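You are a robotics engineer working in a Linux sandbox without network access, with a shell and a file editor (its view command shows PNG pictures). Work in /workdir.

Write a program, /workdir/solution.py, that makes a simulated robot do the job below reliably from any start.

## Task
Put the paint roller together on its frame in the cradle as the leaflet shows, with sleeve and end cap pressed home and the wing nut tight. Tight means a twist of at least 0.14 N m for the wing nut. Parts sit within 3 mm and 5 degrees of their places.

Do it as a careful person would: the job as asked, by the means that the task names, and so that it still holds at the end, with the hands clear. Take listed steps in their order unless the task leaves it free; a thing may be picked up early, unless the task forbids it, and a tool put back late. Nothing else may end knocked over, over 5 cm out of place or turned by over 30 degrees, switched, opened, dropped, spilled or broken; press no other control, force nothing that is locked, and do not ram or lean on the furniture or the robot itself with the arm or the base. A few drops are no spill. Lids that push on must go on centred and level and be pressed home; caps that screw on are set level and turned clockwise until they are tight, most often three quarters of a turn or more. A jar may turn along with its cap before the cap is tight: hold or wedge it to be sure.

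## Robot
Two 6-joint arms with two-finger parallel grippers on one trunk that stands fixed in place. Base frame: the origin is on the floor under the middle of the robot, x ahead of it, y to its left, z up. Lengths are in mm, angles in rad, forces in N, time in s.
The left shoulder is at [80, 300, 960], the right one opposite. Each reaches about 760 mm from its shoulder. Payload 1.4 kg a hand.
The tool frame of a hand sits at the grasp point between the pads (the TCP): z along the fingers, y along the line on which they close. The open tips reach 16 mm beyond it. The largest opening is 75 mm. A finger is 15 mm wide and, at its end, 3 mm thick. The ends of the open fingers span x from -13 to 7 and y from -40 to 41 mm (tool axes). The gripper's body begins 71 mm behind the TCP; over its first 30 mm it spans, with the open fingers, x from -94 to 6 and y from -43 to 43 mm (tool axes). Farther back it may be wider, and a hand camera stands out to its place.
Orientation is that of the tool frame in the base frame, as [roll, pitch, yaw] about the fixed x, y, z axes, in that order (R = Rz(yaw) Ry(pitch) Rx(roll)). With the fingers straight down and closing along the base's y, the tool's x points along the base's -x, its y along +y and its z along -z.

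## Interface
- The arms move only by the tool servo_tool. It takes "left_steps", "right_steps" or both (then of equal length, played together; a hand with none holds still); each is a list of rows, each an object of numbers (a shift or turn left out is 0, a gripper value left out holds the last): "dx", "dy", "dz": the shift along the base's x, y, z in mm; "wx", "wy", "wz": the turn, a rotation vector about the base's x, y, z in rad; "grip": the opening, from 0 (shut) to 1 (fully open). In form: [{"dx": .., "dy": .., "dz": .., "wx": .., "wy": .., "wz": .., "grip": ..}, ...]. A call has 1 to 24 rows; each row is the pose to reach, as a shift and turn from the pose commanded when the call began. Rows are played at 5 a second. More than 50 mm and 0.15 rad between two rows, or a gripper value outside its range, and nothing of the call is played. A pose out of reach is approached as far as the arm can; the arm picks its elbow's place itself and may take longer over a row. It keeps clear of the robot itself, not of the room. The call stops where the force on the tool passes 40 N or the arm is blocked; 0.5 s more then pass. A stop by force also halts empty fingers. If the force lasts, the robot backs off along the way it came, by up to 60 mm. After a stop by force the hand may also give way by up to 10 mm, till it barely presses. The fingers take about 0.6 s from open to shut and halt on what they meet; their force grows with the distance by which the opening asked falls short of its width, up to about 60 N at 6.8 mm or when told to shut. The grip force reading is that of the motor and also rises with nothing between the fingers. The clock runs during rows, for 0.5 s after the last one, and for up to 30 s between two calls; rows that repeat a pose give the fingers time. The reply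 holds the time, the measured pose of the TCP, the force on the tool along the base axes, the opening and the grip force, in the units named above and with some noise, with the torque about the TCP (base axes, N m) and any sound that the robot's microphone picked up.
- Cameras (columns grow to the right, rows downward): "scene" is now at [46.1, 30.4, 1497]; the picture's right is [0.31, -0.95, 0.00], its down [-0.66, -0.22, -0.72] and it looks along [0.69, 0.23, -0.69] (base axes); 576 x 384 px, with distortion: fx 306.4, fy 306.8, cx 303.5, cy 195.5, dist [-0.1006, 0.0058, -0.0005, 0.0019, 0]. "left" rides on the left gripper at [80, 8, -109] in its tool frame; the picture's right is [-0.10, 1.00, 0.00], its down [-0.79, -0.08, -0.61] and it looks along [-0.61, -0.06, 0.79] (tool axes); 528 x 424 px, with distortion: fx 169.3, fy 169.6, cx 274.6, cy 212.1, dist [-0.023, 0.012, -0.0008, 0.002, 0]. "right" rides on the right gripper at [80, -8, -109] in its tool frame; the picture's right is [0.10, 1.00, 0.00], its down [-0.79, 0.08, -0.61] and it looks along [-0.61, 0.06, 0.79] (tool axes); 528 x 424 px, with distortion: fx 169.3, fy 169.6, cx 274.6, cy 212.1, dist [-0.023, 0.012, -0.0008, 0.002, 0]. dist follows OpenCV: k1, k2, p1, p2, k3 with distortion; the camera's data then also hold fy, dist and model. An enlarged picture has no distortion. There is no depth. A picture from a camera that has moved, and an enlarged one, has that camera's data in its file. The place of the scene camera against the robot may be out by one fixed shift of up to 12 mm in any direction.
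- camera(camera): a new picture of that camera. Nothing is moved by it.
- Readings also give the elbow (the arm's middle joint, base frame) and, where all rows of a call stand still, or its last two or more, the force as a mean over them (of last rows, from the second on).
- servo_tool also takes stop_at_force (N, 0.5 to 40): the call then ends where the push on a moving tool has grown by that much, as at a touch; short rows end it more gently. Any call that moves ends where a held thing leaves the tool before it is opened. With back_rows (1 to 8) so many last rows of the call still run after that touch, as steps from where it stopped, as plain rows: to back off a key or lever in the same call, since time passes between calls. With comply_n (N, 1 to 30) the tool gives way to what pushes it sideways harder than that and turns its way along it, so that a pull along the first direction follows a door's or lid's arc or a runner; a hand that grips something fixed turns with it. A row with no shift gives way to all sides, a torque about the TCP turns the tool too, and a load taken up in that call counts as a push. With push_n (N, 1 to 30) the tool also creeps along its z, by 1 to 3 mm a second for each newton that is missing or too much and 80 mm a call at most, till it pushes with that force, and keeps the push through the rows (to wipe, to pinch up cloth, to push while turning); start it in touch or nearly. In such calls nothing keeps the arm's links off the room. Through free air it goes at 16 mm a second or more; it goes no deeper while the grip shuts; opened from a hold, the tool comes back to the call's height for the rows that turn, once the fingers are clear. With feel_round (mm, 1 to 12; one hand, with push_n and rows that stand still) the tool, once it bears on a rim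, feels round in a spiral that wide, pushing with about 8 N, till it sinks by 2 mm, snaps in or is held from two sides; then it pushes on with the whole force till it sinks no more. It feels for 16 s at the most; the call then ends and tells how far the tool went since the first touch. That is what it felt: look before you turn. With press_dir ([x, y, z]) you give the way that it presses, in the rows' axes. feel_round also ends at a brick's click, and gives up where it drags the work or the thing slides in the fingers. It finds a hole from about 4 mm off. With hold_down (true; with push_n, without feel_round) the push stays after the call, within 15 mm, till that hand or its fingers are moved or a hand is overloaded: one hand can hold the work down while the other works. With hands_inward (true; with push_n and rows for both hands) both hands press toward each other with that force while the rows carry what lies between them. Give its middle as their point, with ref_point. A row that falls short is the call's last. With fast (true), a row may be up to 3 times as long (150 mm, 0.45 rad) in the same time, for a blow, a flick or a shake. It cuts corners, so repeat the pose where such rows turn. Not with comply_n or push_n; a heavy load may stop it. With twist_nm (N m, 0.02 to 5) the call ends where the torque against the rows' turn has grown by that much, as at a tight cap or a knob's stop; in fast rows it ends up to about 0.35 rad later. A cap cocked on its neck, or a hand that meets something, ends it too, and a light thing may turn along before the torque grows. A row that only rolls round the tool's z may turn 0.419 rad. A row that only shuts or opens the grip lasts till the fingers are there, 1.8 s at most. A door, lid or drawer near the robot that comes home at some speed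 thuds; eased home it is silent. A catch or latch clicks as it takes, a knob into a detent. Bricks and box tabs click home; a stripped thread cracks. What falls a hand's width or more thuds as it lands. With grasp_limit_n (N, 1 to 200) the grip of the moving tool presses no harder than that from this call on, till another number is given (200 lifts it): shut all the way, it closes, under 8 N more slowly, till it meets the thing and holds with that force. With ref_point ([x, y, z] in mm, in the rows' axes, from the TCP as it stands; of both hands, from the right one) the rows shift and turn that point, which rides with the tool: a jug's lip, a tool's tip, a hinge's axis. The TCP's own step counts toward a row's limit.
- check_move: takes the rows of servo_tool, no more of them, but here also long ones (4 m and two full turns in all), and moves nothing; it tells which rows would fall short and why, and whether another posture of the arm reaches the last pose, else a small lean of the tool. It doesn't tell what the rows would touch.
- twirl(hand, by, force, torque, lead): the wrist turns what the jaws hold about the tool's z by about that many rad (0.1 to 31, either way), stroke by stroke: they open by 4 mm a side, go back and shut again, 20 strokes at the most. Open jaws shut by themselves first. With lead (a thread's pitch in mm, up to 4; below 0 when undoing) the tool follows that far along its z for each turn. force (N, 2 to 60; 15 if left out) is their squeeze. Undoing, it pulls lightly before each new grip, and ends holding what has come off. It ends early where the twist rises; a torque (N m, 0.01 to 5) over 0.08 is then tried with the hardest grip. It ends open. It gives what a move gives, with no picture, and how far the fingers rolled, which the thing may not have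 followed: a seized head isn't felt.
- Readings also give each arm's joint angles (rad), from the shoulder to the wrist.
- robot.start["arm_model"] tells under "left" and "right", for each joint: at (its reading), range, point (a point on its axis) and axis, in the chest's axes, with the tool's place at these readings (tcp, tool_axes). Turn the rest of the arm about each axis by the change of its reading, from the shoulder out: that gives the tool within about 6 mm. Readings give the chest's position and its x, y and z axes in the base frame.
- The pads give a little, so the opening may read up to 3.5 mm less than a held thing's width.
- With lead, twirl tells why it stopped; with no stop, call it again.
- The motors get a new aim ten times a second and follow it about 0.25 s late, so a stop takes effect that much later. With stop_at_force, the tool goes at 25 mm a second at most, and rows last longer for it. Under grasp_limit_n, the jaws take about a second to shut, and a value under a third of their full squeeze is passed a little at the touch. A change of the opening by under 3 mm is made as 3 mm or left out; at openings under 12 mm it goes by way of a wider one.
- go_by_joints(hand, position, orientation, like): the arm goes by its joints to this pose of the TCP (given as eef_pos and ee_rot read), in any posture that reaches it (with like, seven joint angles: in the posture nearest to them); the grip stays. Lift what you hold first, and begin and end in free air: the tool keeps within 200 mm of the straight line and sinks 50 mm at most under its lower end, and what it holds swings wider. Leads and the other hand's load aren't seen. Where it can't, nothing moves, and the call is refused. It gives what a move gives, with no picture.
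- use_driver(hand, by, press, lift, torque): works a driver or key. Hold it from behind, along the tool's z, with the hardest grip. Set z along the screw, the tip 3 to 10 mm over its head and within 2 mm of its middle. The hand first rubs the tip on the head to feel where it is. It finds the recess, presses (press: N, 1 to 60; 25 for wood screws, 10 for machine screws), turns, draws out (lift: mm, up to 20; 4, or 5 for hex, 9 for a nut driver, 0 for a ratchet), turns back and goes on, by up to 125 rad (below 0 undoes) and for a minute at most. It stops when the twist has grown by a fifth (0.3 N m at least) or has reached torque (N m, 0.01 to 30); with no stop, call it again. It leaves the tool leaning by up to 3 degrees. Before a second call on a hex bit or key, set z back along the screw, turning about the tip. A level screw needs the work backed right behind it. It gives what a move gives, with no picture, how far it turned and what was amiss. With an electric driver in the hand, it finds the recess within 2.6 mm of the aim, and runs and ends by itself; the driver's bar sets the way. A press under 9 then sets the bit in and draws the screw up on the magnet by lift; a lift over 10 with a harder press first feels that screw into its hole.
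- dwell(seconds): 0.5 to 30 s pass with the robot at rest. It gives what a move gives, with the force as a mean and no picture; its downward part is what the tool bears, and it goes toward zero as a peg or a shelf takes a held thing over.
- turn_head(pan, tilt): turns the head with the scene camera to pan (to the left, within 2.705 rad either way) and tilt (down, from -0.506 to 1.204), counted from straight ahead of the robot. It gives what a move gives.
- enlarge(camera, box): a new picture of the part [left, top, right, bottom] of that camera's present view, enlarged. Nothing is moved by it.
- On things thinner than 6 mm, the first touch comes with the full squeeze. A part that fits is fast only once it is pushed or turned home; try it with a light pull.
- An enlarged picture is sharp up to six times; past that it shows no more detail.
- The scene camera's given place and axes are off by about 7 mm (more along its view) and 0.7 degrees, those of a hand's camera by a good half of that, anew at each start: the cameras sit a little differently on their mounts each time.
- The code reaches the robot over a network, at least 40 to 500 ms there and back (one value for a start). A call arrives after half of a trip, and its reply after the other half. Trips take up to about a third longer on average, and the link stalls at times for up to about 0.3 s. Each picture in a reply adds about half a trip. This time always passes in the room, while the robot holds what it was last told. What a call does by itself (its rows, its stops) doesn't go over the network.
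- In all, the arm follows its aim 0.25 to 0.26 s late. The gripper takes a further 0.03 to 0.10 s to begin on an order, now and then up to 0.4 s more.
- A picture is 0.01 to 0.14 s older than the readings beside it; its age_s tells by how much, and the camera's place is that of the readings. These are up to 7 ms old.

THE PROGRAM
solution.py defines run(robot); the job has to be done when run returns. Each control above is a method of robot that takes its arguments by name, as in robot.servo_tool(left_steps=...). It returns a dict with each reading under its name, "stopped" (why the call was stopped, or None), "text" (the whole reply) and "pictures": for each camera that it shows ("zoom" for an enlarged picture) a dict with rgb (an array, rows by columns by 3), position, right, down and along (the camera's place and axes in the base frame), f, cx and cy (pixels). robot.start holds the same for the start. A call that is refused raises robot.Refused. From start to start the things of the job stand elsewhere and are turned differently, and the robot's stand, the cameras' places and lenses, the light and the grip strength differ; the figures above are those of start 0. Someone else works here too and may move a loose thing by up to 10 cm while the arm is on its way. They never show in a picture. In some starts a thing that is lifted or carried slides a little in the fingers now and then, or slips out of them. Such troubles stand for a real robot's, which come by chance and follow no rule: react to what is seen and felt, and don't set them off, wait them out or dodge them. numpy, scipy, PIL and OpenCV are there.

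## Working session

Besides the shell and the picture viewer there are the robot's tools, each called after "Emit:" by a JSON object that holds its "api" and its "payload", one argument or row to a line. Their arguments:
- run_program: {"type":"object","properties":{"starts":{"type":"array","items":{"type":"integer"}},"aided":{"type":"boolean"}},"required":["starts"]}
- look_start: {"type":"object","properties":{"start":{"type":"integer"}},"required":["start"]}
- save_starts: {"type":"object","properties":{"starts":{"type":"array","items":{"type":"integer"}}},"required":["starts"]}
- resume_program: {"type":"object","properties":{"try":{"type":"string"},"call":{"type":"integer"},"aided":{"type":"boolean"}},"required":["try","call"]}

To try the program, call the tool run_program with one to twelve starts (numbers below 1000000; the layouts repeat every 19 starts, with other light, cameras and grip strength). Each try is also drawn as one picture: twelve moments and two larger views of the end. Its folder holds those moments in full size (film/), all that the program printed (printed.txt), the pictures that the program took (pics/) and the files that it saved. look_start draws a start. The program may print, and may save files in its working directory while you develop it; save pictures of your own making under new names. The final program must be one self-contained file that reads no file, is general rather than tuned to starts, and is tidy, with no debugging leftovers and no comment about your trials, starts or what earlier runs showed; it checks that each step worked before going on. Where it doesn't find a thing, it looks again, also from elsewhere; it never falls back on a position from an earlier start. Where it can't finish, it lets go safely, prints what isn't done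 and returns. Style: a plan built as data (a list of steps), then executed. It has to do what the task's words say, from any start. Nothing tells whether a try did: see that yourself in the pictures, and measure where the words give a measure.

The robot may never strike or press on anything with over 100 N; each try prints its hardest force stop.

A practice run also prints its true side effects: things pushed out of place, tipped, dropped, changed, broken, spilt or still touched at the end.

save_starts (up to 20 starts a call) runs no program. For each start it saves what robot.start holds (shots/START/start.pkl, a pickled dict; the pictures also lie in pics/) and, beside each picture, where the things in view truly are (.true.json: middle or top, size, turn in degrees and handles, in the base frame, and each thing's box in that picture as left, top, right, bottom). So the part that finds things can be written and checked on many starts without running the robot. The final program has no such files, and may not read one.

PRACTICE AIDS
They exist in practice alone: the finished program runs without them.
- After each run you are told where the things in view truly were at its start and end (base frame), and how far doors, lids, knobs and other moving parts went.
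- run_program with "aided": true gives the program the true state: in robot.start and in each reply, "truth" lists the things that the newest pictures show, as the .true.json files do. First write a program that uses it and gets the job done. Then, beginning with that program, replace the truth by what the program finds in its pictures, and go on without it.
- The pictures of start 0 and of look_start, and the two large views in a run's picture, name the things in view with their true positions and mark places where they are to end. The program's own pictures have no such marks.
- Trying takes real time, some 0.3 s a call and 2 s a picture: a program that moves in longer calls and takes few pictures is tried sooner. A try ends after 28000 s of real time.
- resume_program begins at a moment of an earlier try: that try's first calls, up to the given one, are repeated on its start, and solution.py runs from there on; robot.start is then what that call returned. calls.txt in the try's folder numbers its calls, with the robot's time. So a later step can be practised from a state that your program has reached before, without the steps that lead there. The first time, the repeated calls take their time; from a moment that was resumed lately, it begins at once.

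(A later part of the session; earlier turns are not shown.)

```bash
cd /workdir && cat src/p5* src/p6*
```

```text
# ---------------------------------------------------------------------------------------- world

class World:
    """What is known of the things, cameras and arms: poses in a tree, with one covariance of all errors.

    An arm stands a little off its place.  Its joints have lasting offsets, sag under their load,
    and have a play that changes whenever they move.  `tops` holds, for a part whose ends look alike
    but aren't, which way its top end points.
    """

    NAMES = [hand + what for hand in HANDS for what in (" base", " offset", " sag", " play", "", " camera")]
    NAMES += ["scene camera", *SOLIDS, "stack"]
    OFFSET = np.array([25, 25, 30, 50, 35, 40]) * 1e-3
    SAG = np.array([0, 5, 7, 15, 15, 0]) * 1e-3
    PLAY = np.array([3.5, 1, 1, 1.5, 2, 2.5]) * 1e-3
    WANDER = 0.002

    def __init__(self, robot):
        self.robot, self.arms = robot, {hand: Arm(robot, hand) for hand in HANDS}
        self.blocks = {name: slice(6 * i, 6 * i + 6) for i, name in enumerate(self.NAMES)}
        self.cov = np.zeros((6 * len(self.NAMES),) * 2)
        self.values, self.parents, self.mounts, self.grasps, self.tops, self.table = {}, {}, {}, {}, {}, None
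        self.doubts = []
        self.lenses = {camera: Picture(camera, data) for camera, data in robot.start["pictures"].items()}
        for hand, arm in self.arms.items():
            self.mounts[hand] = inv(arm.tool(arm.q)) @ self.lenses[hand].reported
            self.put(hand + " base", None, np.eye(4), [15] * 3 + [0.015] * 3, arm.base)
            self.put(hand, hand + " base", np.eye(4), [1.5] * 3 + [0.005] * 3)
            self.put(hand + " camera", hand, self.mounts[hand], [4] * 3 + [0.007] * 3)
            for what, spread in ((" offset", self.OFFSET), (" sag", self.SAG), (" play", self.PLAY)):
                self.values[hand + what] = np.zeros(6)
                self.loosen(hand + what, spread)
            # For all that, the fingertips are read to within some millimetres.
            J = self.between(None, hand)[1][:3]
            self.cov -= self.cov @ J.T @ np.linalg.solve(J @ self.cov @ J.T + 10 ** 2 * np.eye(3), J @ self.cov)

    def loosen(self, name, spread, axes=np.eye(4)):
        """Adds uncertainty, with the six spreads given along axes in the thing's own frame."""
        noise = adjoint(axes) * spread
        self.cov[self.blocks[name], self.blocks[name]] += noise @ noise.T

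    def forget(self, name):
        for child in self.children(name):
            self.forget(child)
        self.cov[self.blocks[name]] = self.cov[:, self.blocks[name]] = 0
        self.values.pop(name, None)
        self.parents.pop(name, None)

    def put(self, name, parent, T, spread, about=(0, 0, 0)):
        """Sets a thing at pose T in its parent's frame, with spreads along the parent's axes about a point."""
        self.forget(name)
        self.values[name], self.parents[name] = T, parent
        self.loosen(name, spread, pose(about, T[:3, :3].T))

    @contextlib.contextmanager
    def supposing(self):
        """Undoes whatever is put meanwhile."""
        before = self.cov.copy(), dict(self.values), dict(self.parents)
        try:
            yield
        finally:
            self.cov, self.values, self.parents = before

    def children(self, parent):
        return [name for name in PARTS if name in self.parents and self.parents[name] == parent]

    def error(self, hand, q):
        """The true joint angles less those read, and the levers on which the joints sag."""
        levers = self.arms[hand].jacobian(q, -100 * Z)[2] / 150
        return self.values[hand + " offset"] + self.values[hand + " play"] + self.values[hand + " sag"] * levers, levers

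    def chain(self, name):
        """A thing's pose in the base frame, and its twist there for each of the errors."""
        if name is None:
            return np.eye(4), np.zeros((6, len(self.cov)))
        T, J = self.chain(self.parents[name])
        if name in HANDS:
            arm = self.arms[name]
            error, levers = self.error(name, arm.q)
            tool = arm.tool(arm.q + error)
            screws = adjoint(T) @ arm.jacobian(arm.q + error, inv(tool)[:3, 3])
            J[:, self.blocks[name + " offset"]] = J[:, self.blocks[name + " play"]] = screws
            J[:, self.blocks[name + " sag"]] = screws * levers
            T = T @ tool
        T = T @ self.values[name]
        J[:, self.blocks[name]] = adjoint(T)
        return T, J

    def joints(self, hand, T):
        """The joint readings at which the tool is truly at poses T (near one another, for the sag)."""
        q = self.arms[hand].solve(inv(self.values[hand + " base"]) @ T @ inv(self.values[hand]))
        return q - self.error(hand, np.nan_to_num(q.reshape(-1, 6)[-1]))[0]

    def heard(self, sound):
        """Whether a sound was picked up since the last hush."""
        return any(sound in arm.heard for arm in self.arms.values())

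    def hush(self):
        for arm in self.arms.values():
            arm.heard = ""

    def place(self, name):
        return self.chain(name)[0]

    def between(self, viewer, name):
        """A thing's pose in another's frame, and its nudge for each of the errors."""
        (A, JA), (B, JB) = self.chain(viewer), self.chain(name)
        return inv(A) @ B, adjoint(inv(B)) @ (JB - JA)

    def age(self):
        """Lets the joints' errors change with how far the joints have moved."""
        for hand, arm in self.arms.items():
            keep, block = np.exp(-arm.travel / 0.005), self.blocks[hand + " play"]
            self.values[hand + " play"] *= keep
            self.cov[block] *= keep[:, None]
            self.cov[:, block] *= keep
            self.loosen(hand + " play", self.PLAY * np.sqrt(1 - keep ** 2))
            self.loosen(hand + " offset", self.WANDER * np.sqrt(np.full(6, arm.travel.max())))
            arm.travel = np.zeros(6)

    def learn(self, viewer, name, seen, information, pull):
        """The filter's update, iterated, for a thing seen at a pose in the viewer's frame."""
        before, change = dict(self.values), np.zeros(len(self.cov))
        for _ in range(3):
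            T, J = self.between(viewer, name)
            gain = self.cov @ J.T @ np.linalg.inv(np.eye(6) + information @ J @ self.cov @ J.T)
            change = gain @ (pull + information @ (J @ change - offset(seen, T)))
            for key, value in before.items():
                step = change[self.blocks[key]]
                self.values[key] = value @ nudge(step) if value.ndim == 2 else value + step
        self.cov -= gain @ information @ J @ self.cov
        self.cov = (self.cov + self.cov.T) / 2

    def turn_head(self, pan, tilt):
        self.robot.turn_head(pan=pan, tilt=tilt)
        picture = self.shoot("scene")
        self.put("scene camera", None, picture.reported, [10] * 3 + [0.012] * 3)
        return picture

    def shoot(self, camera, points=None, margin=12):
        """A new picture: the camera's whole view, or enlarged round some points."""
        if points is None:
            data = self.robot.camera(camera=camera)["pictures"][camera]
        else:
            lens = self.lenses[camera]
            pixels = lens.project(apply(inv(self.place(camera + " camera")), points))
            low, high = pixels.min(0) - margin, pixels.max(0) + margin
            half = np.clip(np.max((high - low) / lens.size), 1 / 6, 0.8) * lens.size / 2
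            middle = np.clip((low + high) / 2, half, lens.size - half)
            corners = np.r_[middle - half, middle + half].round().astype(int).tolist()
            data = self.robot.enlarge(camera=camera, box=corners)["pictures"]["zoom"]
        picture = Picture(camera, data)
        if camera in HANDS:
            arm = self.arms[camera]
            arm.arrive(picture.reported @ inv(self.mounts[camera]), arm.q, 0.001)
        self.age()
        return picture

    def seated(self):
        """The round parts that are at their places on the axle."""
        return [name for name in self.children("axle")
                if abs(self.values[name][2, 3] - PARTS[name].seat) < 2 and not PARTS[name].winged]

    def solid(self, name):
        if name == "stack":
            return assembly(*self.seated())
        return gripper(round(self.arms[name].width, 1)) if name in HANDS else SOLIDS[name]

    def limbs(self, hand, q):
        """The solids of an arm with their true poses at joint readings q, the fingers last."""
        arm = self.arms[hand]
        links = [self.values[hand + " base"] @ link for link in arm.links(q + self.error(hand, arm.q)[0])]
        links[-1] = links[-1] @ self.values[hand]
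        return [(solid, links[i]) for i, solid in LIMBS.items()] + [(self.solid(hand), links[-1])]

    def screens(self, camera, name=None):
        """The solids that may hide a thing from a camera, each with its pose there and a margin."""
        own = ["axle", *self.seated()] if name == "stack" else [name]
        found = [(SOLIDS[other], self.place(other), 0.7) for other in SOLIDS if other in self.values and other not in own]
        for hand, arm in self.arms.items():
            *limbs, (fingers, T) = self.limbs(hand, arm.q)
            found += [(BLIND, T, 0)] + [(*limb, 0) for limb in limbs if hand != camera]
            found += [(fingers, T, 0.5 if hand == camera else 2)] * (hand != name)
        back = inv(self.place(camera + " camera"))
        return [(solid, back @ T, margin) for solid, T, margin in found]

    def match(self, picture, name, guesses):
        """The best fit of a thing in a picture, from among guesses of its place as put() takes them."""
        others, trials = self.screens(picture.camera, name), []
        for guess in guesses:
            if guess:
                self.put(name, *guess)
            T, J = self.between(picture.camera + " camera", name)
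            cov, outline = J @ self.cov @ J.T, Outline(picture, self.solid(name), T, others, most=100)
            if len(outline) >= 15:
                trials += [(score, first, guess, T, cov) for score, first in outline.search(cov)]
        best = None
        for _, first, guess, T, cov in sorted(trials, key=lambda trial: -trial[0])[:3 + len(guesses) // 8]:
            fit = Fit(picture, self.solid(name), T, cov, others, first)
            fit.name, fit.guess = name, guess
            best = fit if best is None or fit.merit > best.merit else best
        return best

    def accept(self, fit):
        if fit.guess:
            self.put(fit.name, *fit.guess)
        self.learn(fit.outline.picture.camera + " camera", fit.name, fit.outline.T, fit.information, fit.pull)

    def see(self, picture, name, guesses=(None,), least=0.45):
        """Fits a thing in a picture and learns from it.  Tells whether it is there; None if it can't be in view."""
        with self.supposing():
            fit = self.match(picture, name, guesses)
        if fit is None or fit.merit == -np.inf:
            return None
        if fit.merit >= least:
            self.accept(fit)
        return bool(fit.merit >= least)

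    def look(self, camera, name, **options):
        """Takes an enlarged picture of a thing and fits it there."""
        return self.see(self.shoot(camera, apply(self.place(name), self.solid(name).corners)), name, **options)


# --------------------------------------------------------------------------------------- survey

ON_TABLE = [0.3, 0.003, 0.003]      # spreads of the height and the lean of a thing that rests on the table


def blobs(mask, weights=1):
    """The pixels of each patch of a mask, the stoutest first."""
    labels = cv2.connectedComponents(mask.astype(np.uint8))[1]
    depth = weights * cv2.distanceTransform(mask.astype(np.uint8), cv2.DIST_L2, 3)
    bulk = np.bincount(labels.ravel(), depth.ravel() ** 3) / np.bincount(labels.ravel()) ** 0.5
    return [np.argwhere(labels == i)[:, ::-1] for i in 1 + np.argsort(-bulk[1:])[:10]]


def opened(mask, size=5):
    """A mask without its thin streaks and with its cracks filled."""
    disc = cv2.getStructuringElement(cv2.MORPH_ELLIPSE, (size, size))
    return cv2.morphologyEx(cv2.morphologyEx(mask.astype(np.uint8), cv2.MORPH_OPEN, disc), cv2.MORPH_CLOSE, disc)


def cast(world, picture, pixels, height):
    """Where the rays through some pixels meet a level plane."""
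    K = np.array([[picture.f[0], 0, picture.c[0]], [0, picture.f[1], picture.c[1]], Z])
    flat = cv2.undistortPoints(np.array(pixels, float).reshape(-1, 1, 2), K, picture.dist)[:, 0]
    T = world.place(picture.camera + " camera")
    rays = np.c_[flat, np.ones(len(flat))] @ T[:3, :3].T
    return T[:3, 3] + rays * (height - T[2, 3]) / np.minimum(rays[:, 2:], -0.05)


def shadow(picture, T, pieces, margin=0):
    """The mask of the pixels that convex pieces at pose T (camera axes) cover."""
    mask = np.zeros(picture.size[::-1], np.uint8)
    for piece in pieces:
        points = apply(T, piece)
        if points[:, 2].max() > 0:
            hull = cv2.convexHull(picture.project(points).round().astype(np.int32))
            cv2.fillConvexPoly(mask, hull, 1)
    return cv2.dilate(mask, np.ones((2 * margin + 1,) * 2, np.uint8)) > 0


def find_cradle(world, picture):
    """Fits the cradle, which the frame's red handle gives away, and the axle."""
    red, green, blue = picture.smooth.transpose(2, 0, 1)
    middle = HANDLE.mean(0)
    for blob in blobs(red > 1.9 * np.maximum(green, blue) + 10)[:4]:
        points = cast(world, picture, blob, TABLE + middle[2])
        centre = points.mean(0)
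        along = np.linalg.eigh(np.cov(points[:, :2].T) + np.eye(2))[1][:, 1]
        places = [pose(centre, rot(Z * np.arctan2(-way * along[0], way * along[1]))) @ pose(-middle) for way in (1, -1)]
        guesses = [(None, T, [12, 12, 0, 0, 0, 0.08], middle) for T in places]
        zoom = world.shoot("scene", np.vstack([apply(T, SOLIDS["cradle"].corners) for T in places]))
        if world.see(zoom, "cradle", guesses):
            world.put("axle", "cradle", np.eye(4), [0.5, 0.5, 0.2, 0.008, 0.008, 0], Z * COLLAR)
            zoom = world.shoot("scene", apply(world.place("axle"), np.vstack([SOLIDS["cradle"].corners, Z * AXLE_TOP])))
            return world.see(zoom, "cradle") and world.see(zoom, "axle")
    return False


def tint(colours):
    logs = np.log(colours + 8)
    return logs - logs.mean(-1, keepdims=True)


def find_table(world, picture):
    """The table's extent, from the patch that is as blue as the top round the cradle."""
    ring = apply(world.place("cradle"), lathe((130, 0), (170, 0)) - Y * 80)
    pixels = picture.project(apply(inv(world.place("scene camera")), ring))
    top = np.percentile(tint(picture.colours(pixels[None])) @ (Z - X), 75)
    points = cast(world, picture, blobs(opened(tint(picture.smooth) @ (Z - X) > top - 0.12))[0], TABLE)
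    world.table = np.percentile(points[:, :2], [0.1, 99.9], axis=0)


def find_leaflet(world, picture):
    """Fits the leaflet's board, which stands somewhere behind the cradle."""
    xs = np.arange(world.place("cradle")[0, 3] + 60, world.table[1, 0] - 100, 50)
    ys = np.arange(world.table[0, 1] + 210, world.table[1, 1] - 190, 50)
    return world.see(picture, "leaflet", [(None, pose((x, y, TABLE)), [22, 22, 0, 0, 0.01, 0.12]) for x in xs for y in ys])


def oddities(world, picture, dismissed):
    """The patches of a picture that are on the table and aren't its top or anything known."""
    back = inv(world.place(picture.camera + " camera"))
    top = box(*(world.table + [[8], [-8]]).T, [TABLE])
    free = shadow(picture, back, [np.linspace(top[:2], top[2:], 9).reshape(-1, 3)])
    for solid, T, _ in world.screens(picture.camera):
        free &= ~shadow(picture, T, solid.pieces, 2 if solid in SOLIDS.values() else 10)
    if not free.any():
        return []
    plain = np.where(free[..., None], picture.rgb, np.median(picture.rgb[free], axis=0)).astype(np.uint8)
    ground = cv2.medianBlur(plain, 61).astype(np.float32)
    lighter = np.log((picture.smooth.sum(2) + 24) / (ground.sum(2) + 24))
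    tinted = np.linalg.norm(tint(picture.smooth) - tint(ground), axis=2)
    odd = tinted + 0.4 * np.maximum(lighter, -lighter - 0.3) > 0.13
    chipped = (tinted > 0.24) & (tinted < 0.6) & (lighter > 0)      # where the top's paint is off
    for points in dismissed:
        free &= ~shadow(picture, back, [points], 2)
    return blobs(opened(odd & free), 1 - 0.7 * chipped)


def resting(name, where, spread):
    """Guesses of how a part rests on the table, with its middle on the ray that where(height) follows."""
    part, guesses = PARTS[name], []
    for T, period in part.rests():
        middle = apply(T, Z * part.height / 2)
        spot = where(TABLE + middle[2]) - middle
        for yaw in np.arange(0, period, np.pi / 8) if period else [0]:
            guesses.append((None, pose(spot, rot(Z * yaw)) @ T, [spread, spread, *ON_TABLE, 0.15 * (period > 0)],
                            Z * part.height / 2))
    return guesses


def identify(world, picture, blob, names):
    """Takes a close look at a patch, and keeps the one of these parts that fits it best."""
    def where(height):
        return cast(world, picture, blob.mean(0), height)[0]

    points = cast(world, picture, blob, TABLE)
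    size = norm(np.ptp(points, axis=0))
    zoom = world.shoot(picture.camera, where(TABLE + 15) + box(*[(-45, 45)] * 2, [0]))
    fits = []
    for name in names:
        if size < 3.5 * norm(np.ptp(SOLIDS[name].corners, axis=0)):
            fit = world.match(zoom, name, resting(name, where, 4 + 0.06 * size))
            world.forget(name)
            if fit is not None and fit.merit > 0.6 - 0.12 * PARTS[name].winged and fit.colour() in PARTS[name].colours:
                fits += [fit] * zoom.contains(zoom.project(apply(fit.outline.T, SOLIDS[name].corners))).all().item()
    if fits:
        world.accept(max(fits, key=lambda fit: fit.merit))
    return bool(fits)


def find_parts(world, picture, names, patience=10):
    """Searches a picture of the table for those of these parts whose place isn't known."""
    dismissed = []
    while len(dismissed) < patience and (missing := [name for name in names if name not in world.values]):
        patches = oddities(world, picture, dismissed)
        if not patches:
            break
        if not identify(world, picture, patches[0], missing):
            dismissed.append(cast(world, picture, patches[0], TABLE))
```

```bash
cd /workdir && cat src/p7*
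```

```text
# ------------------------------------------------------------------------------------- planning

HOVER = 60.0                                    # the straight way down to a grasp and up from it
SPAN = PARTS[NUT].holds[0].opening              # of the fingers while they swing round the wing nut
TIP = np.array([6.3, 0, 16])                    # between the fingertips' corners, lowest when the tool leans
TRUNK = Solid(box((-150, 130), (-380, 380), (0, 900)), spacing=500)


def other(hand):
    return HANDS[1 - HANDS.index(hand)]


def lifted(T, heights):
    """Pose T raised by each of some heights."""
    return np.array([pose(Z * height) @ T for height in heights])


def clearance(world, hand, qs, width=None, ignore=()):
    """For each row of joint readings, how far the arm and what it holds are from everything else.

    The fingertips may come 5 mm nearer to the table, and the roughly known limbs keep a margin.  The table's
    left and far edges count as walls, and its right edge as the start of higher furniture with tall things at the back.
    """
    (front, right), (back, left) = world.table
    *limbs, (fingers, tool) = world.limbs(hand, np.array(qs))
    body = [(fingers if width is None else gripper(width), tool, 8, 0), (*limbs[-1], 15, 3)]
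    body += [(SOLIDS[name], tool @ world.values[name], 12, 0) for name in world.children(hand) if name not in ignore]
    body += [(*limb, 30, 12) for limb in limbs[:-1]]
    clouds = [solid.dots(spacing) @ T[:, :3, :3].transpose(0, 2, 1) + T[:, None, :3, 3] for solid, T, spacing, _ in body]
    margins = np.repeat([margin for *_, margin in body], [cloud.shape[1] for cloud in clouds])
    points = np.concatenate(clouds, axis=1)
    x, y, z = np.moveaxis(points, -1, 0)
    gaps = np.min([z - TABLE + 5 * (np.arange(z.shape[1]) < clouds[0].shape[1]), left - y, back - x,
                   np.maximum(np.maximum(y - right, front - 30 - x), z - TABLE - 180),
                   np.maximum(y - right, front + 280 - x)], axis=0)
    things = [(SOLIDS[name], world.place(name)) for name in SOLIDS
              if name in world.values and name not in ignore and world.parents[name] != hand]
    things += [] if other(hand) in ignore else world.limbs(other(hand), world.arms[other(hand)].q)
    for solid, T in things + [(TRUNK, np.eye(4))]:
        corners = apply(T, solid.corners)
        (x0, y0, z0), (x1, y1, z1) = corners.min(0) - 60, corners.max(0) + 60
        near = (x > x0) & (x < x1) & (y > y0) & (y < y1) & (z > z0) & (z < z1)
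        gaps[near] = np.minimum(gaps[near], solid.gap(apply(inv(T), points[near])))
    return np.minimum((gaps - margins).min(1), 48)


def route(world, hand, goal, width=None):
    """Joint readings that lead clear of everything to a goal, by way of a point above if need be."""
    arm, rng = world.arms[hand], np.random.default_rng(0)
    width = max(arm.width, width or 0)
    ends = np.array([arm.q, goal])
    slack = clearance(world, hand, ends, round(width, 1)) - 2

    def clear(path):
        path = np.vstack([np.linspace(a, b, 3 + int(3 * n)) for a, b, n in zip(path, path[1:], arm.stride(path))])
        way = np.r_[0, np.cumsum(arm.stride(path))]
        need = np.minimum(np.minimum(slack[0] + 8 * way, slack[1] + 8 * (way[-1] - way)), 25)
        return all((clearance(world, hand, path[i::4], round(width, 1)) >= need[i::4]).all() for i in range(min(4, len(path))))

    if slack[1] < -3:
        raise Trouble(f"there is no room for the {hand} arm")
    if clear(ends):
        return ends[1:]
    vias = ends[0] + rng.uniform(0, 1, (1500, 2, 1)) * (ends[1] - ends[0]) + rng.normal(0, 0.3, (1500, 2, 6))
    vias[:1000, 1] = vias[:1000, 0]
    vias = vias[arm.leeway(vias).min(1) > 0.05]
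    paths = [np.vstack([ends[0], via, ends[1]]) for via in vias]
    paths.sort(key=lambda path: arm.stride(path).sum() + 3 * np.abs(np.diff(path, axis=0)).sum())
    for path in paths[:400]:
        if clearance(world, hand, path[1:3], round(width, 1)).min() > 25 and clear(path):
            return path[1:]
    raise Trouble(f"there is no clear way for the {hand} arm")


@dataclass(frozen=True)
class Grasp:
    """A way to hold a part: the hand, the hold, and the fingers' tilt about the line on which they close."""

    hand: str
    hold: Hold
    tilt: float

    def tool(self):
        """The tool's pose in the part's frame."""
        hold = self.hold
        pads = pose(hold.point, rot(X * hold.roll) @ lean(0, self.tilt))
        return pads @ pose((0.45 * hold.depth - 2.85, 0, hold.depth - 16))

    @property
    def before(self):
        """The tool's pose in the part's frame, before the fingers come in along its axis."""
        return pose(Z * self.hold.entry) @ self.tool


@functools.cache
def grasps_at(name, hand, hold):
    """The grasps at a hold, but for those in which the closing fingers would meet the part elsewhere."""
    options, fingers = [Grasp(hand, hold, tilt) for tilt in hold.tilts], gripper(hold.width).dots(4)
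    return [grasp for grasp in options if not hold.plain or SOLIDS[name].gap(apply(grasp.tool, fingers)).min() > -1]


def reversed_(name, T):
    """Poses of a part with its ends exchanged."""
    return T @ pose(Z * PARTS[name].height) @ FLIP


def alike(world, name, T):
    """The poses in which a part is the same as at pose T, for all that is known."""
    spun = T @ hinge(2, np.arange(0, 360, 180 if PARTS[name].winged else 10) * DEG)
    return np.concatenate([spun, reversed_(name, spun)]) if PARTS[name].reversible and name not in world.tops else spun


def reaches(world, name, T=None):
    """For each grasp that gets at a part, where it is or at pose T: its merit, and the part's pose to take it at."""
    if T is None:
        T = world.place(name)
        T = reversed_(name, T) if T[:3, 2] @ world.tops.get(name, T[:3, 2]) < 0 else T
    found, places = {}, alike(world, name, T)
    for (hand, arm), (rank, hold) in itertools.product(world.arms.items(), enumerate(PARTS[name].holds)):
        options = grasps_at(name, hand, hold)
        tools = places[:, None] @ np.array([grasp.tool for grasp in options])
        outside = places[:, None] @ np.array([grasp.before for grasp in options])
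        qs = np.array([world.joints(hand, tools)]
                      + [world.joints(hand, pose(Z * height) @ outside) for height in HOVER * np.array([0.1, 0.3, 0.65, 1])])
        leeway = np.minimum(arm.leeway(qs).min(0), arm.leeway(world.joints(hand, pose(Z * HOVER) @ tools)))
        floor = np.vstack([PALM.corners, gripper(hold.opening).corners + Z * -3])
        leeway[(tools[..., 2, :3] @ floor.T).min(-1) + tools[..., 2, 3] < TABLE + 2] = -1
        i, j = np.nonzero(leeway > 0.04)
        for first in range(0, len(i), 200):
            a, b = i[first:first + 200], j[first:first + 200]
            gaps = np.full(len(a), np.inf)
            for q in qs:
                if len(a):
                    gaps = np.minimum(gaps, clearance(world, hand, q[a, b], hold.opening, (name, other(hand))))
                    a, b, gaps = a[gaps > 3], b[gaps > 3], gaps[gaps > 3]
            merits = np.minimum(leeway[a, b], 0.2) + np.minimum(gaps, 14) / 40 - 0.03 * np.abs(qs[0, a, b, 4:]).sum(1)
            merits -= 0.3 * np.abs(tools[a, b, 2, 1]) * (not hold.side) + 0.2 * (not hold.plain) + 0.02 * rank
            for place, k, merit in zip(places[a], b, merits):
                if merit > found.get(options[k], (-np.inf,))[0]:
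                    found[options[k]] = merit, place
    return found


def ease(world, name):
    """The merit of the best grasp on a part where it is."""
    return max([merit for merit, _ in reaches(world, name).values()], default=-1)


def in_the_way(world, name):
    """The neighbour without which a hand could get at a part."""
    for neighbour in world.children(None):
        if neighbour != name and norm(world.between(name, neighbour)[0][:3, 3]) < 250:
            with world.supposing():
                world.forget(neighbour)
                if ease(world, name) > 0:
                    return neighbour
    raise Trouble(f"no hand can get at the {name}")


def mounting(world, name, grasp, onto="axle"):
    """How a grasp puts a part on the axle or in the sleeve: the merit, the heading, and the lowest height it gets to."""
    if not grasp.hold.plain or not 20 * DEG < grasp.tilt < 120 * DEG:
        return -np.inf, None, None
    part, arm = PARTS[name], world.arms[grasp.hand]
    top = SOLIDS[onto].corners[:, 2].max()
    seat = part.seat if onto == "axle" else top - 6
    headings = np.arange(-180, 180, 5) * DEG
    heights = np.r_[seat + np.array([0, 3, 7, 12, 18, 26, 36]), top, top + 30]
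    qs = world.joints(grasp.hand, world.place(onto) @ hinge(2, headings)[:, None] @ lifted(grasp.tool, heights))
    leeway = arm.leeway(qs).min(1)
    merits = np.minimum(leeway, 0.2) - 0.1 * np.abs(qs[:, -1, 4:]).sum(1)
    best = -np.inf, None, None
    for i in sorted(np.flatnonzero(leeway > 0.05), key=lambda i: -merits[i])[:9:2]:
        gaps = clearance(world, grasp.hand, qs[i], part.width + 14, (name, *HANDS))
        free = np.minimum.accumulate(gaps[::-1])[::-1] > 2.5
        if free[:7].any():
            low = heights[np.argmax(free)]
            merit = merits[i] - 0.004 * (low - seat) - 0.03 * part.holds.index(grasp.hold)
            best = (merit, headings[i], low) if merit > best[0] else best
    return best


def poking(world, point, width, ignore):
    """The hand and the tool's pose that set the fingertips' lower corners on a point as steeply as may be."""
    options = list(itertools.product(np.arange(-90, 91, 5) * DEG, np.arange(20, 81, 2.5) * DEG))
    tools = np.array([pose(point, lean(*option)) @ pose(-TIP) for option in options])
    found = []
    for hand, arm in world.arms.items():
        qs = world.joints(hand, tools)
        leeway = np.minimum(arm.leeway(qs), arm.leeway(world.joints(hand, pose(Z * 45) @ tools)))
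        costs = np.array(options)[:, 1] + np.abs(qs[:, 4:]).sum(1) - 2 * np.minimum(leeway, 0.2)
        for i in sorted(np.flatnonzero(leeway > 0.06), key=lambda i: costs[i])[:20]:
            if clearance(world, hand, qs[[i]], width, (*ignore, *HANDS))[0] > 4:
                found.append((costs[i], hand, tools[i]))
    if not found:
        raise Trouble("no hand can get at the top of the axle")
    return min(found, key=lambda option: option[0])[1:]


def spanner(world, heading, tilt):
    """The tool's pose with the fingers on either side of the wing nut."""
    return world.place("axle") @ pose(Z * (world.values[NUT][2, 3] + 14), lean(heading, tilt)) @ pose(-4 * Z)


def swivel(world):
    """The hand and the tilt with which the fingers can swing widest round the wing nut, and the headings' range."""
    headings, found = np.arange(-130, 131, 5) * DEG, []
    for hand, tilt in itertools.product(HANDS, np.array([60, 70, 80, 90]) * DEG):
        qs = world.joints(hand, np.array([spanner(world, heading, tilt) for heading in headings]))
        free = np.flatnonzero(world.arms[hand].leeway(qs) > 0.1)
        if len(free):
            free = free[clearance(world, hand, qs[free], SPAN, ("axle", *PARTS, *HANDS)) > 15]
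        for span in np.split(headings[free], np.flatnonzero(np.diff(free) > 1) + 1):
            if len(span) > 20:
                spare = max(np.ptp(span) - 130 * DEG, 0) / 2
                found.append((np.ptp(span) - 2 * spare - 0.2 * tilt, hand, tilt, span[0] + spare, span[-1] - spare))
    if not found:
        raise Trouble(f"no hand has room to turn the {NUT}")
    return max(found)[1:]


def free_spots(world, name):
    """A few open places on the table before the cradle."""
    (front, right), (_, left) = world.table
    axle = world.place("axle")[:3, 3]
    spots = box(np.arange(front + 70, axle[0] - 80, 30), np.arange(right + 150, left - 150, 30), [TABLE + 10])
    gaps = np.min([SOLIDS[thing].gap(apply(inv(world.place(thing)), spots))
                   for thing in SOLIDS if thing in world.values and thing != name], axis=0)
    merits, found = np.minimum(gaps, 120) - 0.1 * np.abs(spots[:, 1]) - 0.3 * np.abs(spots[:, 0] - 460), []
    while len(found) < 4 and merits.max() > -100:
        found.append(spots[np.argmax(merits)] - 10 * Z)
        merits[np.linalg.norm(spots - found[-1], axis=1) < 110] = -np.inf
    return found


def stagings(world, name):
    """Open places to set a part down, upright or lying, the best first: for each, what reaches() gives."""
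    part = PARTS[name]
    (upright, half), (lying, period) = part.rests()[:2]
    rests = [(upright, yaw) for yaw in np.arange(0, half + 0.01, 30 * DEG)]
    rests += [(lying, yaw) for yaw in np.arange(0, 2 * np.pi if name in world.tops else period, 30 * DEG)]
    for spot, (rest, yaw) in itertools.product(free_spots(world, name), rests):
        puts, rolls = reaches(world, name, pose(spot, rot(Z * yaw)) @ rest), rest is lying and not part.winged
        yield {grasp: (merit - 0.15 * rolls, place) for grasp, (merit, place) in puts.items()
               if not grasp.hold.side or place[2, 2] > 0.9}


def choose(world, name, fitness=None, aside=False):
    """The best grasp on a part for a use, which is mounting it unless a fitness of grasps is given.

    Gives the grasp, the part's pose to take it at, and a pose to set it down at if it goes aside or needs a new hold.
    """
    takes = reaches(world, name)
    fitness = functools.cache(fitness or (lambda grasp: mounting(world, name, grasp)[0]))
    plans = [] if aside else [(merit + fitness(grasp), grasp, None) for grasp, (merit, _) in takes.items()]
    enough = min(0.45, max([merit for merit, _ in takes.values()], default=-np.inf) + 0.1)
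    places = stagings(world, name)
    while max([plan[0] for plan in plans], default=-np.inf) < enough and (puts := next(places, None)) is not None:
        if puts.keys() & takes.keys():
            onward = max(merit + fitness(grasp) for grasp, (merit, _) in puts.items())
        for grasp in puts.keys() & takes.keys():
            merit = min(puts[grasp][0], takes[grasp][0]) + 0.15
            plans.append((min(merit, onward) - 0.05 if onward > -np.inf else merit - 1, grasp, puts[grasp][1]))
    merit, grasp, stage = max(plans, key=lambda plan: plan[0], default=(-np.inf, None, None))
    if merit == -np.inf:
        raise Trouble(f"no hand can get at the {name}")
    return grasp, takes[grasp][1], stage


def vantages(world, hand, point, across=None):
    """Joint readings from which a hand's camera has a free view of a point: across a direction, else from above."""
    arm, eye = world.arms[hand], world.values[hand + " camera"][:3, 3]
    options = list(itertools.product(np.arange(-120, 121, 15) * DEG, np.arange(15, 76, 15) * DEG, (230, 300, 380)))
    sights = np.array([lean(heading, np.pi / 2 - dip)[:, 2] for heading, dip, _ in options])
    axes = np.array([lean(heading, 78 * DEG - dip) for heading, dip, _ in options])
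    eyes = point - sights * np.array(options)[:, 2:]
    qs = world.joints(hand, np.array([pose(p - R @ eye, R) for p, R in zip(eyes, axes)]))
    _, dips, distances = np.array(options).T
    merits = dips if across is None else -0.3 * dips - 1.5 * (sights @ across) ** 2
    merits = merits - distances / 600 - 0.1 * np.abs(qs[:, 4:]).sum(1)
    order = [i for i in np.argsort(-merits) if arm.leeway(qs[i]) > 0.08]
    screens = [(solid, inv(T)) for solid, T in world.limbs(other(hand), world.arms[other(hand)].q)[:-1]]
    screens += [(SOLIDS[name], inv(world.place(name))) for name in ("cradle", "leaflet") if name in world.values]
    return [qs[i] for i, gap in zip(order, clearance(world, hand, qs[order])) if gap > 38
            and not any(solid.hides(apply(T, eyes[i]), apply(T, [point]), 8 * (solid in LIMBS.values()))[0]
                        for solid, T in screens)]
```

```bash
cd /workdir && cat src/p8*
```

```text
# --------------------------------------------------------------------------------------- moving

def travel(world, hand, goal, width=None):
    """Goes clear of everything to joint readings."""
    if not world.arms[hand].allows(goal):
        raise Trouble(f"a place is out of the {hand} arm's reach")
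    world.arms[hand].synchronise()
    world.arms[hand].follow(route(world, hand, goal, width), width=width)


def steer(world, hand, T, pace=0.25):
    """Moves the tool along a straight line to pose T."""
    start = world.place(hand)
    step = offset(start, T)
    path = [start @ nudge(share * step) for share in np.linspace(0, 1, 7)[1:]]
    world.arms[hand].follow(world.joints(hand, np.array(path)), pace)


def settle(world, hand, T, point, tolerance, tries=12):
    """Jogs a point of the tool and its turn to within six tolerances of pose T.  Tells whether it had to."""
    arm = world.arms[hand]
    return arm.settle(arm.tool(arm.q) @ inv(world.place(hand)) @ T, point, np.array(tolerance), tries)


def headroom(world, hand, height):
    """Joint readings that take the tool straight up by a height, or as far as the arm can."""
    qs = world.joints(hand, lifted(world.place(hand), np.linspace(0, height, 11)[1:]))
    return qs[:np.argmin(np.r_[world.arms[hand].allows(qs), False])]


def rise(world, hand, height, pace=0.4):
    qs = headroom(world, hand, height)
    if len(qs):
        world.arms[hand].follow(qs, pace)


def withdraw(world, hand):
    """Raises a hand that is close to things till it is clear."""
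    arm = world.arms[hand]
    if world.table is not None:
        qs = np.vstack([arm.q, headroom(world, hand, 200)])
        best = np.argmax(np.minimum(clearance(world, hand, qs), 35))
        if best:
            arm.follow(qs[1:best + 1], 0.4)


def nod(world, hand, height, pace=0.1):
    """Raises or lowers the tool by the shoulder alone, which keeps it on a truer line than all joints would."""
    arm = world.arms[hand]
    arm.follow([arm.q + np.eye(6)[1] * height / arm.jacobian(arm.q, 0 * Z)[2, 1]], pace, rest=2)


def home(arm):
    return arm.solve(pose((230, 1.07 * arm.base[1], 1010), lean(0, 20 * DEG)))


def park(world, hands=HANDS):
    """Takes hands out of the scene camera's view of the table, the nearer one first."""
    for hand in sorted(hands, key=lambda hand: world.place(hand)[0, 3]):
        arm = world.arms[hand]
        if norm(arm.q - home(arm)) > 0.1:
            travel(world, hand, home(arm))


def watch(world, hand, point, across=None):
    """Brings a hand's camera to a view of a point; tells whether there is one."""
    views = vantages(world, hand, point, across)
    if views:
        travel(world, hand, views[0], Arm.OPENING)
    return bool(views)


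def approach(world, hand, T, width, point):
    """Takes a tool to pose T, and the other hand to watch a point from the side.

    Gives the cameras that have the work in view.
    """
    goal = world.joints(hand, T)
    if not clearance(world, hand, [goal], width, ["axle", "cradle", *PARTS])[0] > 35:
        park(world, [other(hand)])
    travel(world, hand, goal, width)
    if not watch(world, other(hand), point, unit(T[:3, 2] * [1, 1, 0])):
        return [hand, "scene"]
    world.look(other(hand), "cradle")
    return [hand, other(hand)]


# --------------------------------------------------------------------------------------- seeing

def corners(world, name):
    return apply(world.place(name), world.solid(name).corners)


def stack(world):
    return ["axle", *world.children("axle")]


def survey(world):
    """Confirms or finds anew each part that should be loose."""
    park(world)
    loose = [name for name in PARTS if world.parents.get(name) in (None, SLEEVE)]
    picture = world.shoot("scene", box(*world.table.T, [TABLE]), 0)
    for name in loose:
        if name in world.values and world.see(picture, name, least=0.5) is False and not world.look("scene", name):
            world.forget(name)
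    find_parts(world, picture, loose)


def see_held(world, picture, name):
    """Fits a part that is in a hand, where it may have slid."""
    hand, pads = world.parents[name], pose(R=world.values[name][:3, :3].T)
    about = inv(world.values[name])[:3, 3]
    pads[:3, 3] = about
    if picture.camera == hand:
        world.loosen(name, [0.3, 0.1, 0.3, 0.003, 0.006, 0.003], pads)
    found = world.see(picture, name)
    if found is False and picture.camera == hand:
        return world.see(picture, name, [(hand, world.values[name], [7, 1, 7, 0.06, 0.25, 0.06], about)])
    return found


def see_stack(world, picture, but=None):
    """Fits the axle and the parts on it: first as a whole, which is hard to mistake, then one by one."""
    found = world.see(picture, "stack", [("axle", np.eye(4), [0.8, 0.8, 0.5, 0.008, 0.008, 0], 150 * Z)], 0.35)
    world.forget("stack")
    for thing in stack(world)[::-1] if found else ():
        if thing != but:
            world.see(picture, thing)
    return found


def look_at_work(world, cameras, name, low=AXLE_TOP - 45):
    """Looks at a part together with the axle and what is on it, from a height up."""
    for camera in cameras:
        points = np.vstack([corners(world, name), apply(world.place("axle"), box((-9, 9), (-9, 9), (low, low + 45)))])
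        picture = world.shoot(camera, points)
        see_stack(world, picture)
        if world.parents[name] in HANDS and not see_held(world, picture, name) and camera == world.parents[name]:
            raise Trouble(f"the {name} isn't seen in the hand")


def jolt(world):
    """Allows for the frame's having shifted in the cradle under a touch, and the parts on their axle."""
    world.loosen("axle", [0.4, 0.8, 0.1, 0.008, 0.004, 0], pose(Z * 20))
    for name in world.children("axle"):
        T = world.values[name]
        centred = pose(Z * T[2, 3], swing(T[:3, 2], Z) @ T[:3, :3])
        world.put(name, "axle", centred, [0.6, 0.6, 0.5, 0.012, 0.012, 0.1 * PARTS[name].winged])


def on_axle(world, name):
    """A part's pose against the axle: how far its lower face is off the axis, its height, and its lean."""
    T = world.between("axle", name)[0]
    return norm(T[:2, 3]), T[2, 3], angle(T[:3, 2], Z)


# ------------------------------------------------------------------------------------- handling

def holding(world, name):
    """Whether the fingers stand as far apart as they would on a part."""
    grasp = world.grasps[name]
    return 0.4 * grasp.hold.width < world.arms[grasp.hand].width < 2 * PARTS[name].radius + 3


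def check_hold(world, name):
    """Looks how a part sits in the fingers, and takes note if it has turned in them."""
    hand, hold = world.parents[name], world.grasps[name].hold
    if not holding(world, name) or not see_held(world, world.shoot(hand, corners(world, name)), name):
        raise Trouble(f"the {name} isn't seen in the hand")
    world.grasps[name] = min(grasps_at(name, hand, hold), key=lambda grasp: norm(offset(inv(grasp.tool), world.values[name])[3:]))


def pick(world, name, grasp, place):
    """Takes a part that stands at a pose on the table, and lifts it."""
    hand, hold, arm = grasp.hand, grasp.hold, world.arms[grasp.hand]
    spin = inv(world.place(name)) @ place

    def goal(tool, height=0):
        return pose(Z * height) @ world.place(name) @ spin @ tool

    def close_in(tool, height):
        steer(world, hand, goal(tool, height))
        for _ in range(3):
            if world.look(hand, name) is False:
                raise Trouble(f"the {name} has moved")
            if not settle(world, hand, goal(tool), 11 * Z, [1.4, 1.4, 1.2, 0.03, 0.03, 0.05]):
                break

    travel(world, hand, world.joints(hand, goal(grasp.before, HOVER)), hold.opening)
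    if not world.look(hand, name):
        raise Trouble(f"the {name} isn't where it was")
    close_in(grasp.before, 9)
    if hold.entry:
        close_in(grasp.tool, 0)
    arm.grip(PARTS[name].squeeze)
    world.grasps[name] = grasp
    if not holding(world, name) or arm.width < hold.width - 6 and hold.plain:
        raise Trouble(f"the fingers missed the {name}")
    spread = [2.5, 0.7, 2.5, 0.03, 0.06, 0.03] if hold.plain else [3, 3, 3, 0.15, 0.15, 0.15]
    world.put(name, hand, inv(grasp.tool), spread, hold.point)
    rise(world, hand, HOVER)
    check_hold(world, name)


def set_down(world, name, stage):
    """Puts a held part on the table at a pose, to be taken anew."""
    hand, opening = world.parents[name], world.grasps[name].hold.opening

    def goal(height):
        T = stage @ inv(world.values[name])
        return pose(Z * (height + max(TABLE - apply(T, gripper(opening).corners)[:, 2].min(), 0))) @ T

    park(world, [other(hand)])
    travel(world, hand, world.joints(hand, goal(HOVER)))
    world.look(hand, "cradle")
    check_hold(world, name)
    steer(world, hand, goal(12))
    settle(world, hand, goal(4), 11 * Z, [5, 5, 2, 0.03, 0.03, 0.1])
    nod(world, hand, -14)
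    if name in world.tops:
        world.tops[name] = stage[:3, 2]
    world.forget(name)
    world.arms[hand].fingers(opening, rows=3)
    rise(world, hand, HOVER)


def put_back(world, name):
    """Sets a held part down in the open, in whichever way its grasp allows."""
    with contextlib.suppress(Trouble):
        check_hold(world, name)
    for puts in stagings(world, name):
        if world.grasps[name] in puts:
            return set_down(world, name, puts[world.grasps[name]][1])
    raise Trouble(f"there is no place to put the {name}")


def poise(world, name, onto, heading, height):
    """The tool's pose that holds a part at a height over the foot of the axle or of the sleeve."""
    return world.place(onto) @ pose(Z * height, rot(Z * heading)) @ inv(world.values[name])


def align(world, name, look, goal, tolerance):
    """Jogs the middle of a held part's lower face to where the tool's pose goal() has it, looking after each move."""
    for _ in range(7):
        look()
        if not settle(world, world.parents[name], goal(), world.values[name][:3, 3], tolerance):
            return


def started(world, name):
    """Whether a held part has come far enough onto the axle to be let go."""
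    part = PARTS[name]
    off, height, _ = on_axle(world, name)
    if part.winged:
        return off < 1.5 and height < AXLE_TOP
    return off < 3 and height < (AXLE_TOP - 5 if part.mouth == AXLE_TOP else part.mouth + 1)


def thread(world, name):
    """Brings a held part over the axle, starts it there, and lowers it as far as the hand can go."""
    hand, part = world.parents[name], PARTS[name]
    _, heading, low = mounting(world, name, world.grasps[name])
    if heading is None:
        raise Trouble(f"the hold on the {name} doesn't suit the axle")
    goal = functools.partial(poise, world, name, "axle", heading)
    cameras = approach(world, hand, goal(AXLE_TOP + 30), None, apply(world.place("axle"), Z * part.mouth))
    look = functools.partial(look_at_work, world, cameras, name, part.mouth - 45)
    tolerance = np.array([0.6, 0.6, 2, 0.03, 0.03, 0.1]) * (1 if part.mouth == AXLE_TOP else 1.5)
    look_at_work(world, cameras, name, COLLAR)
    for _ in range(5):
        steer(world, hand, goal(part.mouth + 10))
        align(world, name, look, lambda: goal(part.mouth + 4), tolerance)
        nod(world, hand, -20)
        jolt(world)
        look()
        if started(world, name):
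            break
        rise(world, hand, 26, 0.25)
        jolt(world)
        look()
    else:
        raise Trouble(f"the {name} doesn't go on")
    if part.mouth == AXLE_TOP and not part.winged:
        steer(world, hand, goal(max(low, part.seat + part.snug) + 1), 0.15)
    return cameras


def clear_axle(world, hand):
    rise(world, hand, max(TABLE + AXLE_TOP + 45 - world.place(hand)[2, 3], 20))


def leave(world, name):
    """Lets go of a part on the axle and takes the hand up, clear of the axle."""
    hand, part = world.parents[name], PARTS[name]
    T = world.between("axle", name)[0]
    height = T[2, 3] if part.winged else part.seat + part.snug
    world.put(name, "axle", pose(Z * height, swing(T[:3, 2], Z) @ T[:3, :3]), [1, 1, 3, 0.02, 0.02, 0.2 * part.winged])
    world.arms[hand].fingers(world.grasps[name].hold.width + 14, rows=3)
    clear_axle(world, hand)


def try_cap(world):
    """Lets the held end cap drop into the standing sleeve; gives how far it then stays above its seat."""
    hand, top, seat = world.parents[CAP], PARTS[SLEEVE].height, PARTS[CAP].seat - PARTS[SLEEVE].seat
    heading = mounting(world, CAP, world.grasps[CAP], SLEEVE)[1]
    if heading is None:
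        raise Trouble(f"the hold on the {CAP} doesn't suit the {SLEEVE}")
    goal = functools.partial(poise, world, CAP, SLEEVE, heading)
    cameras = approach(world, hand, goal(top + 30), None, apply(world.place(SLEEVE), Z * top))

    def look():
        for camera in cameras:
            picture = world.shoot(camera, np.vstack([corners(world, CAP), corners(world, SLEEVE)]))
            found = world.see(picture, SLEEVE)
            seen = see_held(world, picture, CAP) if world.parents[CAP] == hand else world.see(picture, CAP)
            if found is False or not seen and (camera == hand or world.parents[CAP] == SLEEVE):
                raise Trouble(f"the {CAP} and the {SLEEVE} aren't where they should be")

    look()
    steer(world, hand, goal(top + 10))
    align(world, CAP, look, lambda: goal(top + 4), [1, 1, 2, 0.03, 0.03, 0.1])
    settle(world, hand, goal(top - 4), world.values[CAP][:3, 3], [1.5, 1.5, 2, 0.03, 0.03, 0.1])
    world.arms[hand].fingers(world.grasps[CAP].hold.opening, rows=3)
    world.loosen(SLEEVE, [2, 2, 0, 0.005, 0.005, 0])
    world.put(CAP, SLEEVE, pose(Z * (seat + 1)), [0.4, 0.4, 2, 0.015, 0.015, 0])
    look()
    look()
    rise(world, hand, 40)
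    return world.values[CAP][2, 3] - seat


def measure(world, name, cameras, anywhere=False):
    """Finds a part at or near its seat, or anywhere on the axle; gives its height above its seat, or None."""
    part, seen = PARTS[name], False
    heights = np.arange(part.seat, AXLE_TOP + 5 if anywhere else part.seat + part.snug + 1, 6)
    guesses = [("axle", pose(Z * height, rot(Z * yaw)), [0.6, 0.6, 2.5, 0.02, 0.02, 0.15 * part.winged])
               for height in heights for yaw in np.arange(0, 180 if part.winged else 1, 15) * DEG]
    span = box(*[(-part.radius, part.radius)] * 2, (part.seat - 25, max(part.seat + part.height + 10, AXLE_TOP)))
    jolt(world)
    for camera in cameras:
        picture = world.shoot(camera, apply(world.place("axle"), span))
        if see_stack(world, picture, name) is not False or not part.winged:
            seen = world.see(picture, name, [None] if seen else guesses, 0.6 if anywhere else 0.5) or seen
    return on_axle(world, name)[1] - part.seat if seen else None


def touch(world, name, width):
    """Sets two fingertips, this far apart, lightly on top of a part on the axle; gives the hand and the cameras."""
    def top():
        return apply(world.place(name), Z * PARTS[name].height)

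    def goal(height):
        return pose(top() + Z * height, T[:3, :3]) @ pose(-TIP)

    hand, T = poking(world, top(), width, [name])
    cameras = approach(world, hand, goal(45), width, top())
    look_at_work(world, cameras, name)
    steer(world, hand, goal(10))
    for _ in range(4):
        look_at_work(world, cameras, name)
        if not settle(world, hand, goal(4), TIP, [1.2, 1.2, 2, 0.03, 0.03, 0.08]):
            break
    nod(world, hand, top()[2] - apply(world.place(hand), TIP)[2] - 6)
    return hand, cameras


def find_nut(world, hand):
    """Finds the wing nut on the axle; gives its height above its seat."""
    for camera in (hand, hand, "scene"):
        height = measure(world, NUT, [camera])
        if height is not None:
            return height
        world.loosen(hand + " offset", np.full(6, 0.005))
    world.forget(NUT)
    raise Trouble(f"the {NUT} isn't seen on the axle")


def sweep(world, hand, tilt, heading):
    """Swings the fingers round the wing nut to a heading."""
    headings = np.linspace(yaw_of(world.between("axle", hand)[0]), heading, 10)[1:]
    path = world.joints(hand, np.array([spanner(world, heading, tilt) for heading in headings]))
    world.arms[hand].follow(path, 0.9)


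def stroke(world, hand, tilt, start, end, squeeze):
    """Grips the wing nut at a heading, turns the hand to another and lets go.  The squeeze limits the twist.

    Gives the twist at the end, how far the nut has turned, and its height above its seat.
    """
    arm, before, half = world.arms[hand], yaw_of(world.values[NUT]), (start - end) / 2
    sweep(world, hand, tilt, start)
    settle(world, hand, spanner(world, start, tilt), 4 * Z, [4, 3, 4, 0.1, 0.1, 0.15], tries=4)
    arm.grip(squeeze)
    with contextlib.suppress(Stopped):
        sweep(world, hand, tilt, end)
    twist = arm.twist
    arm.fingers(SPAN)
    height = find_nut(world, hand)
    return twist, half + wrap(before - yaw_of(world.values[NUT]) - half, np.pi), height
```

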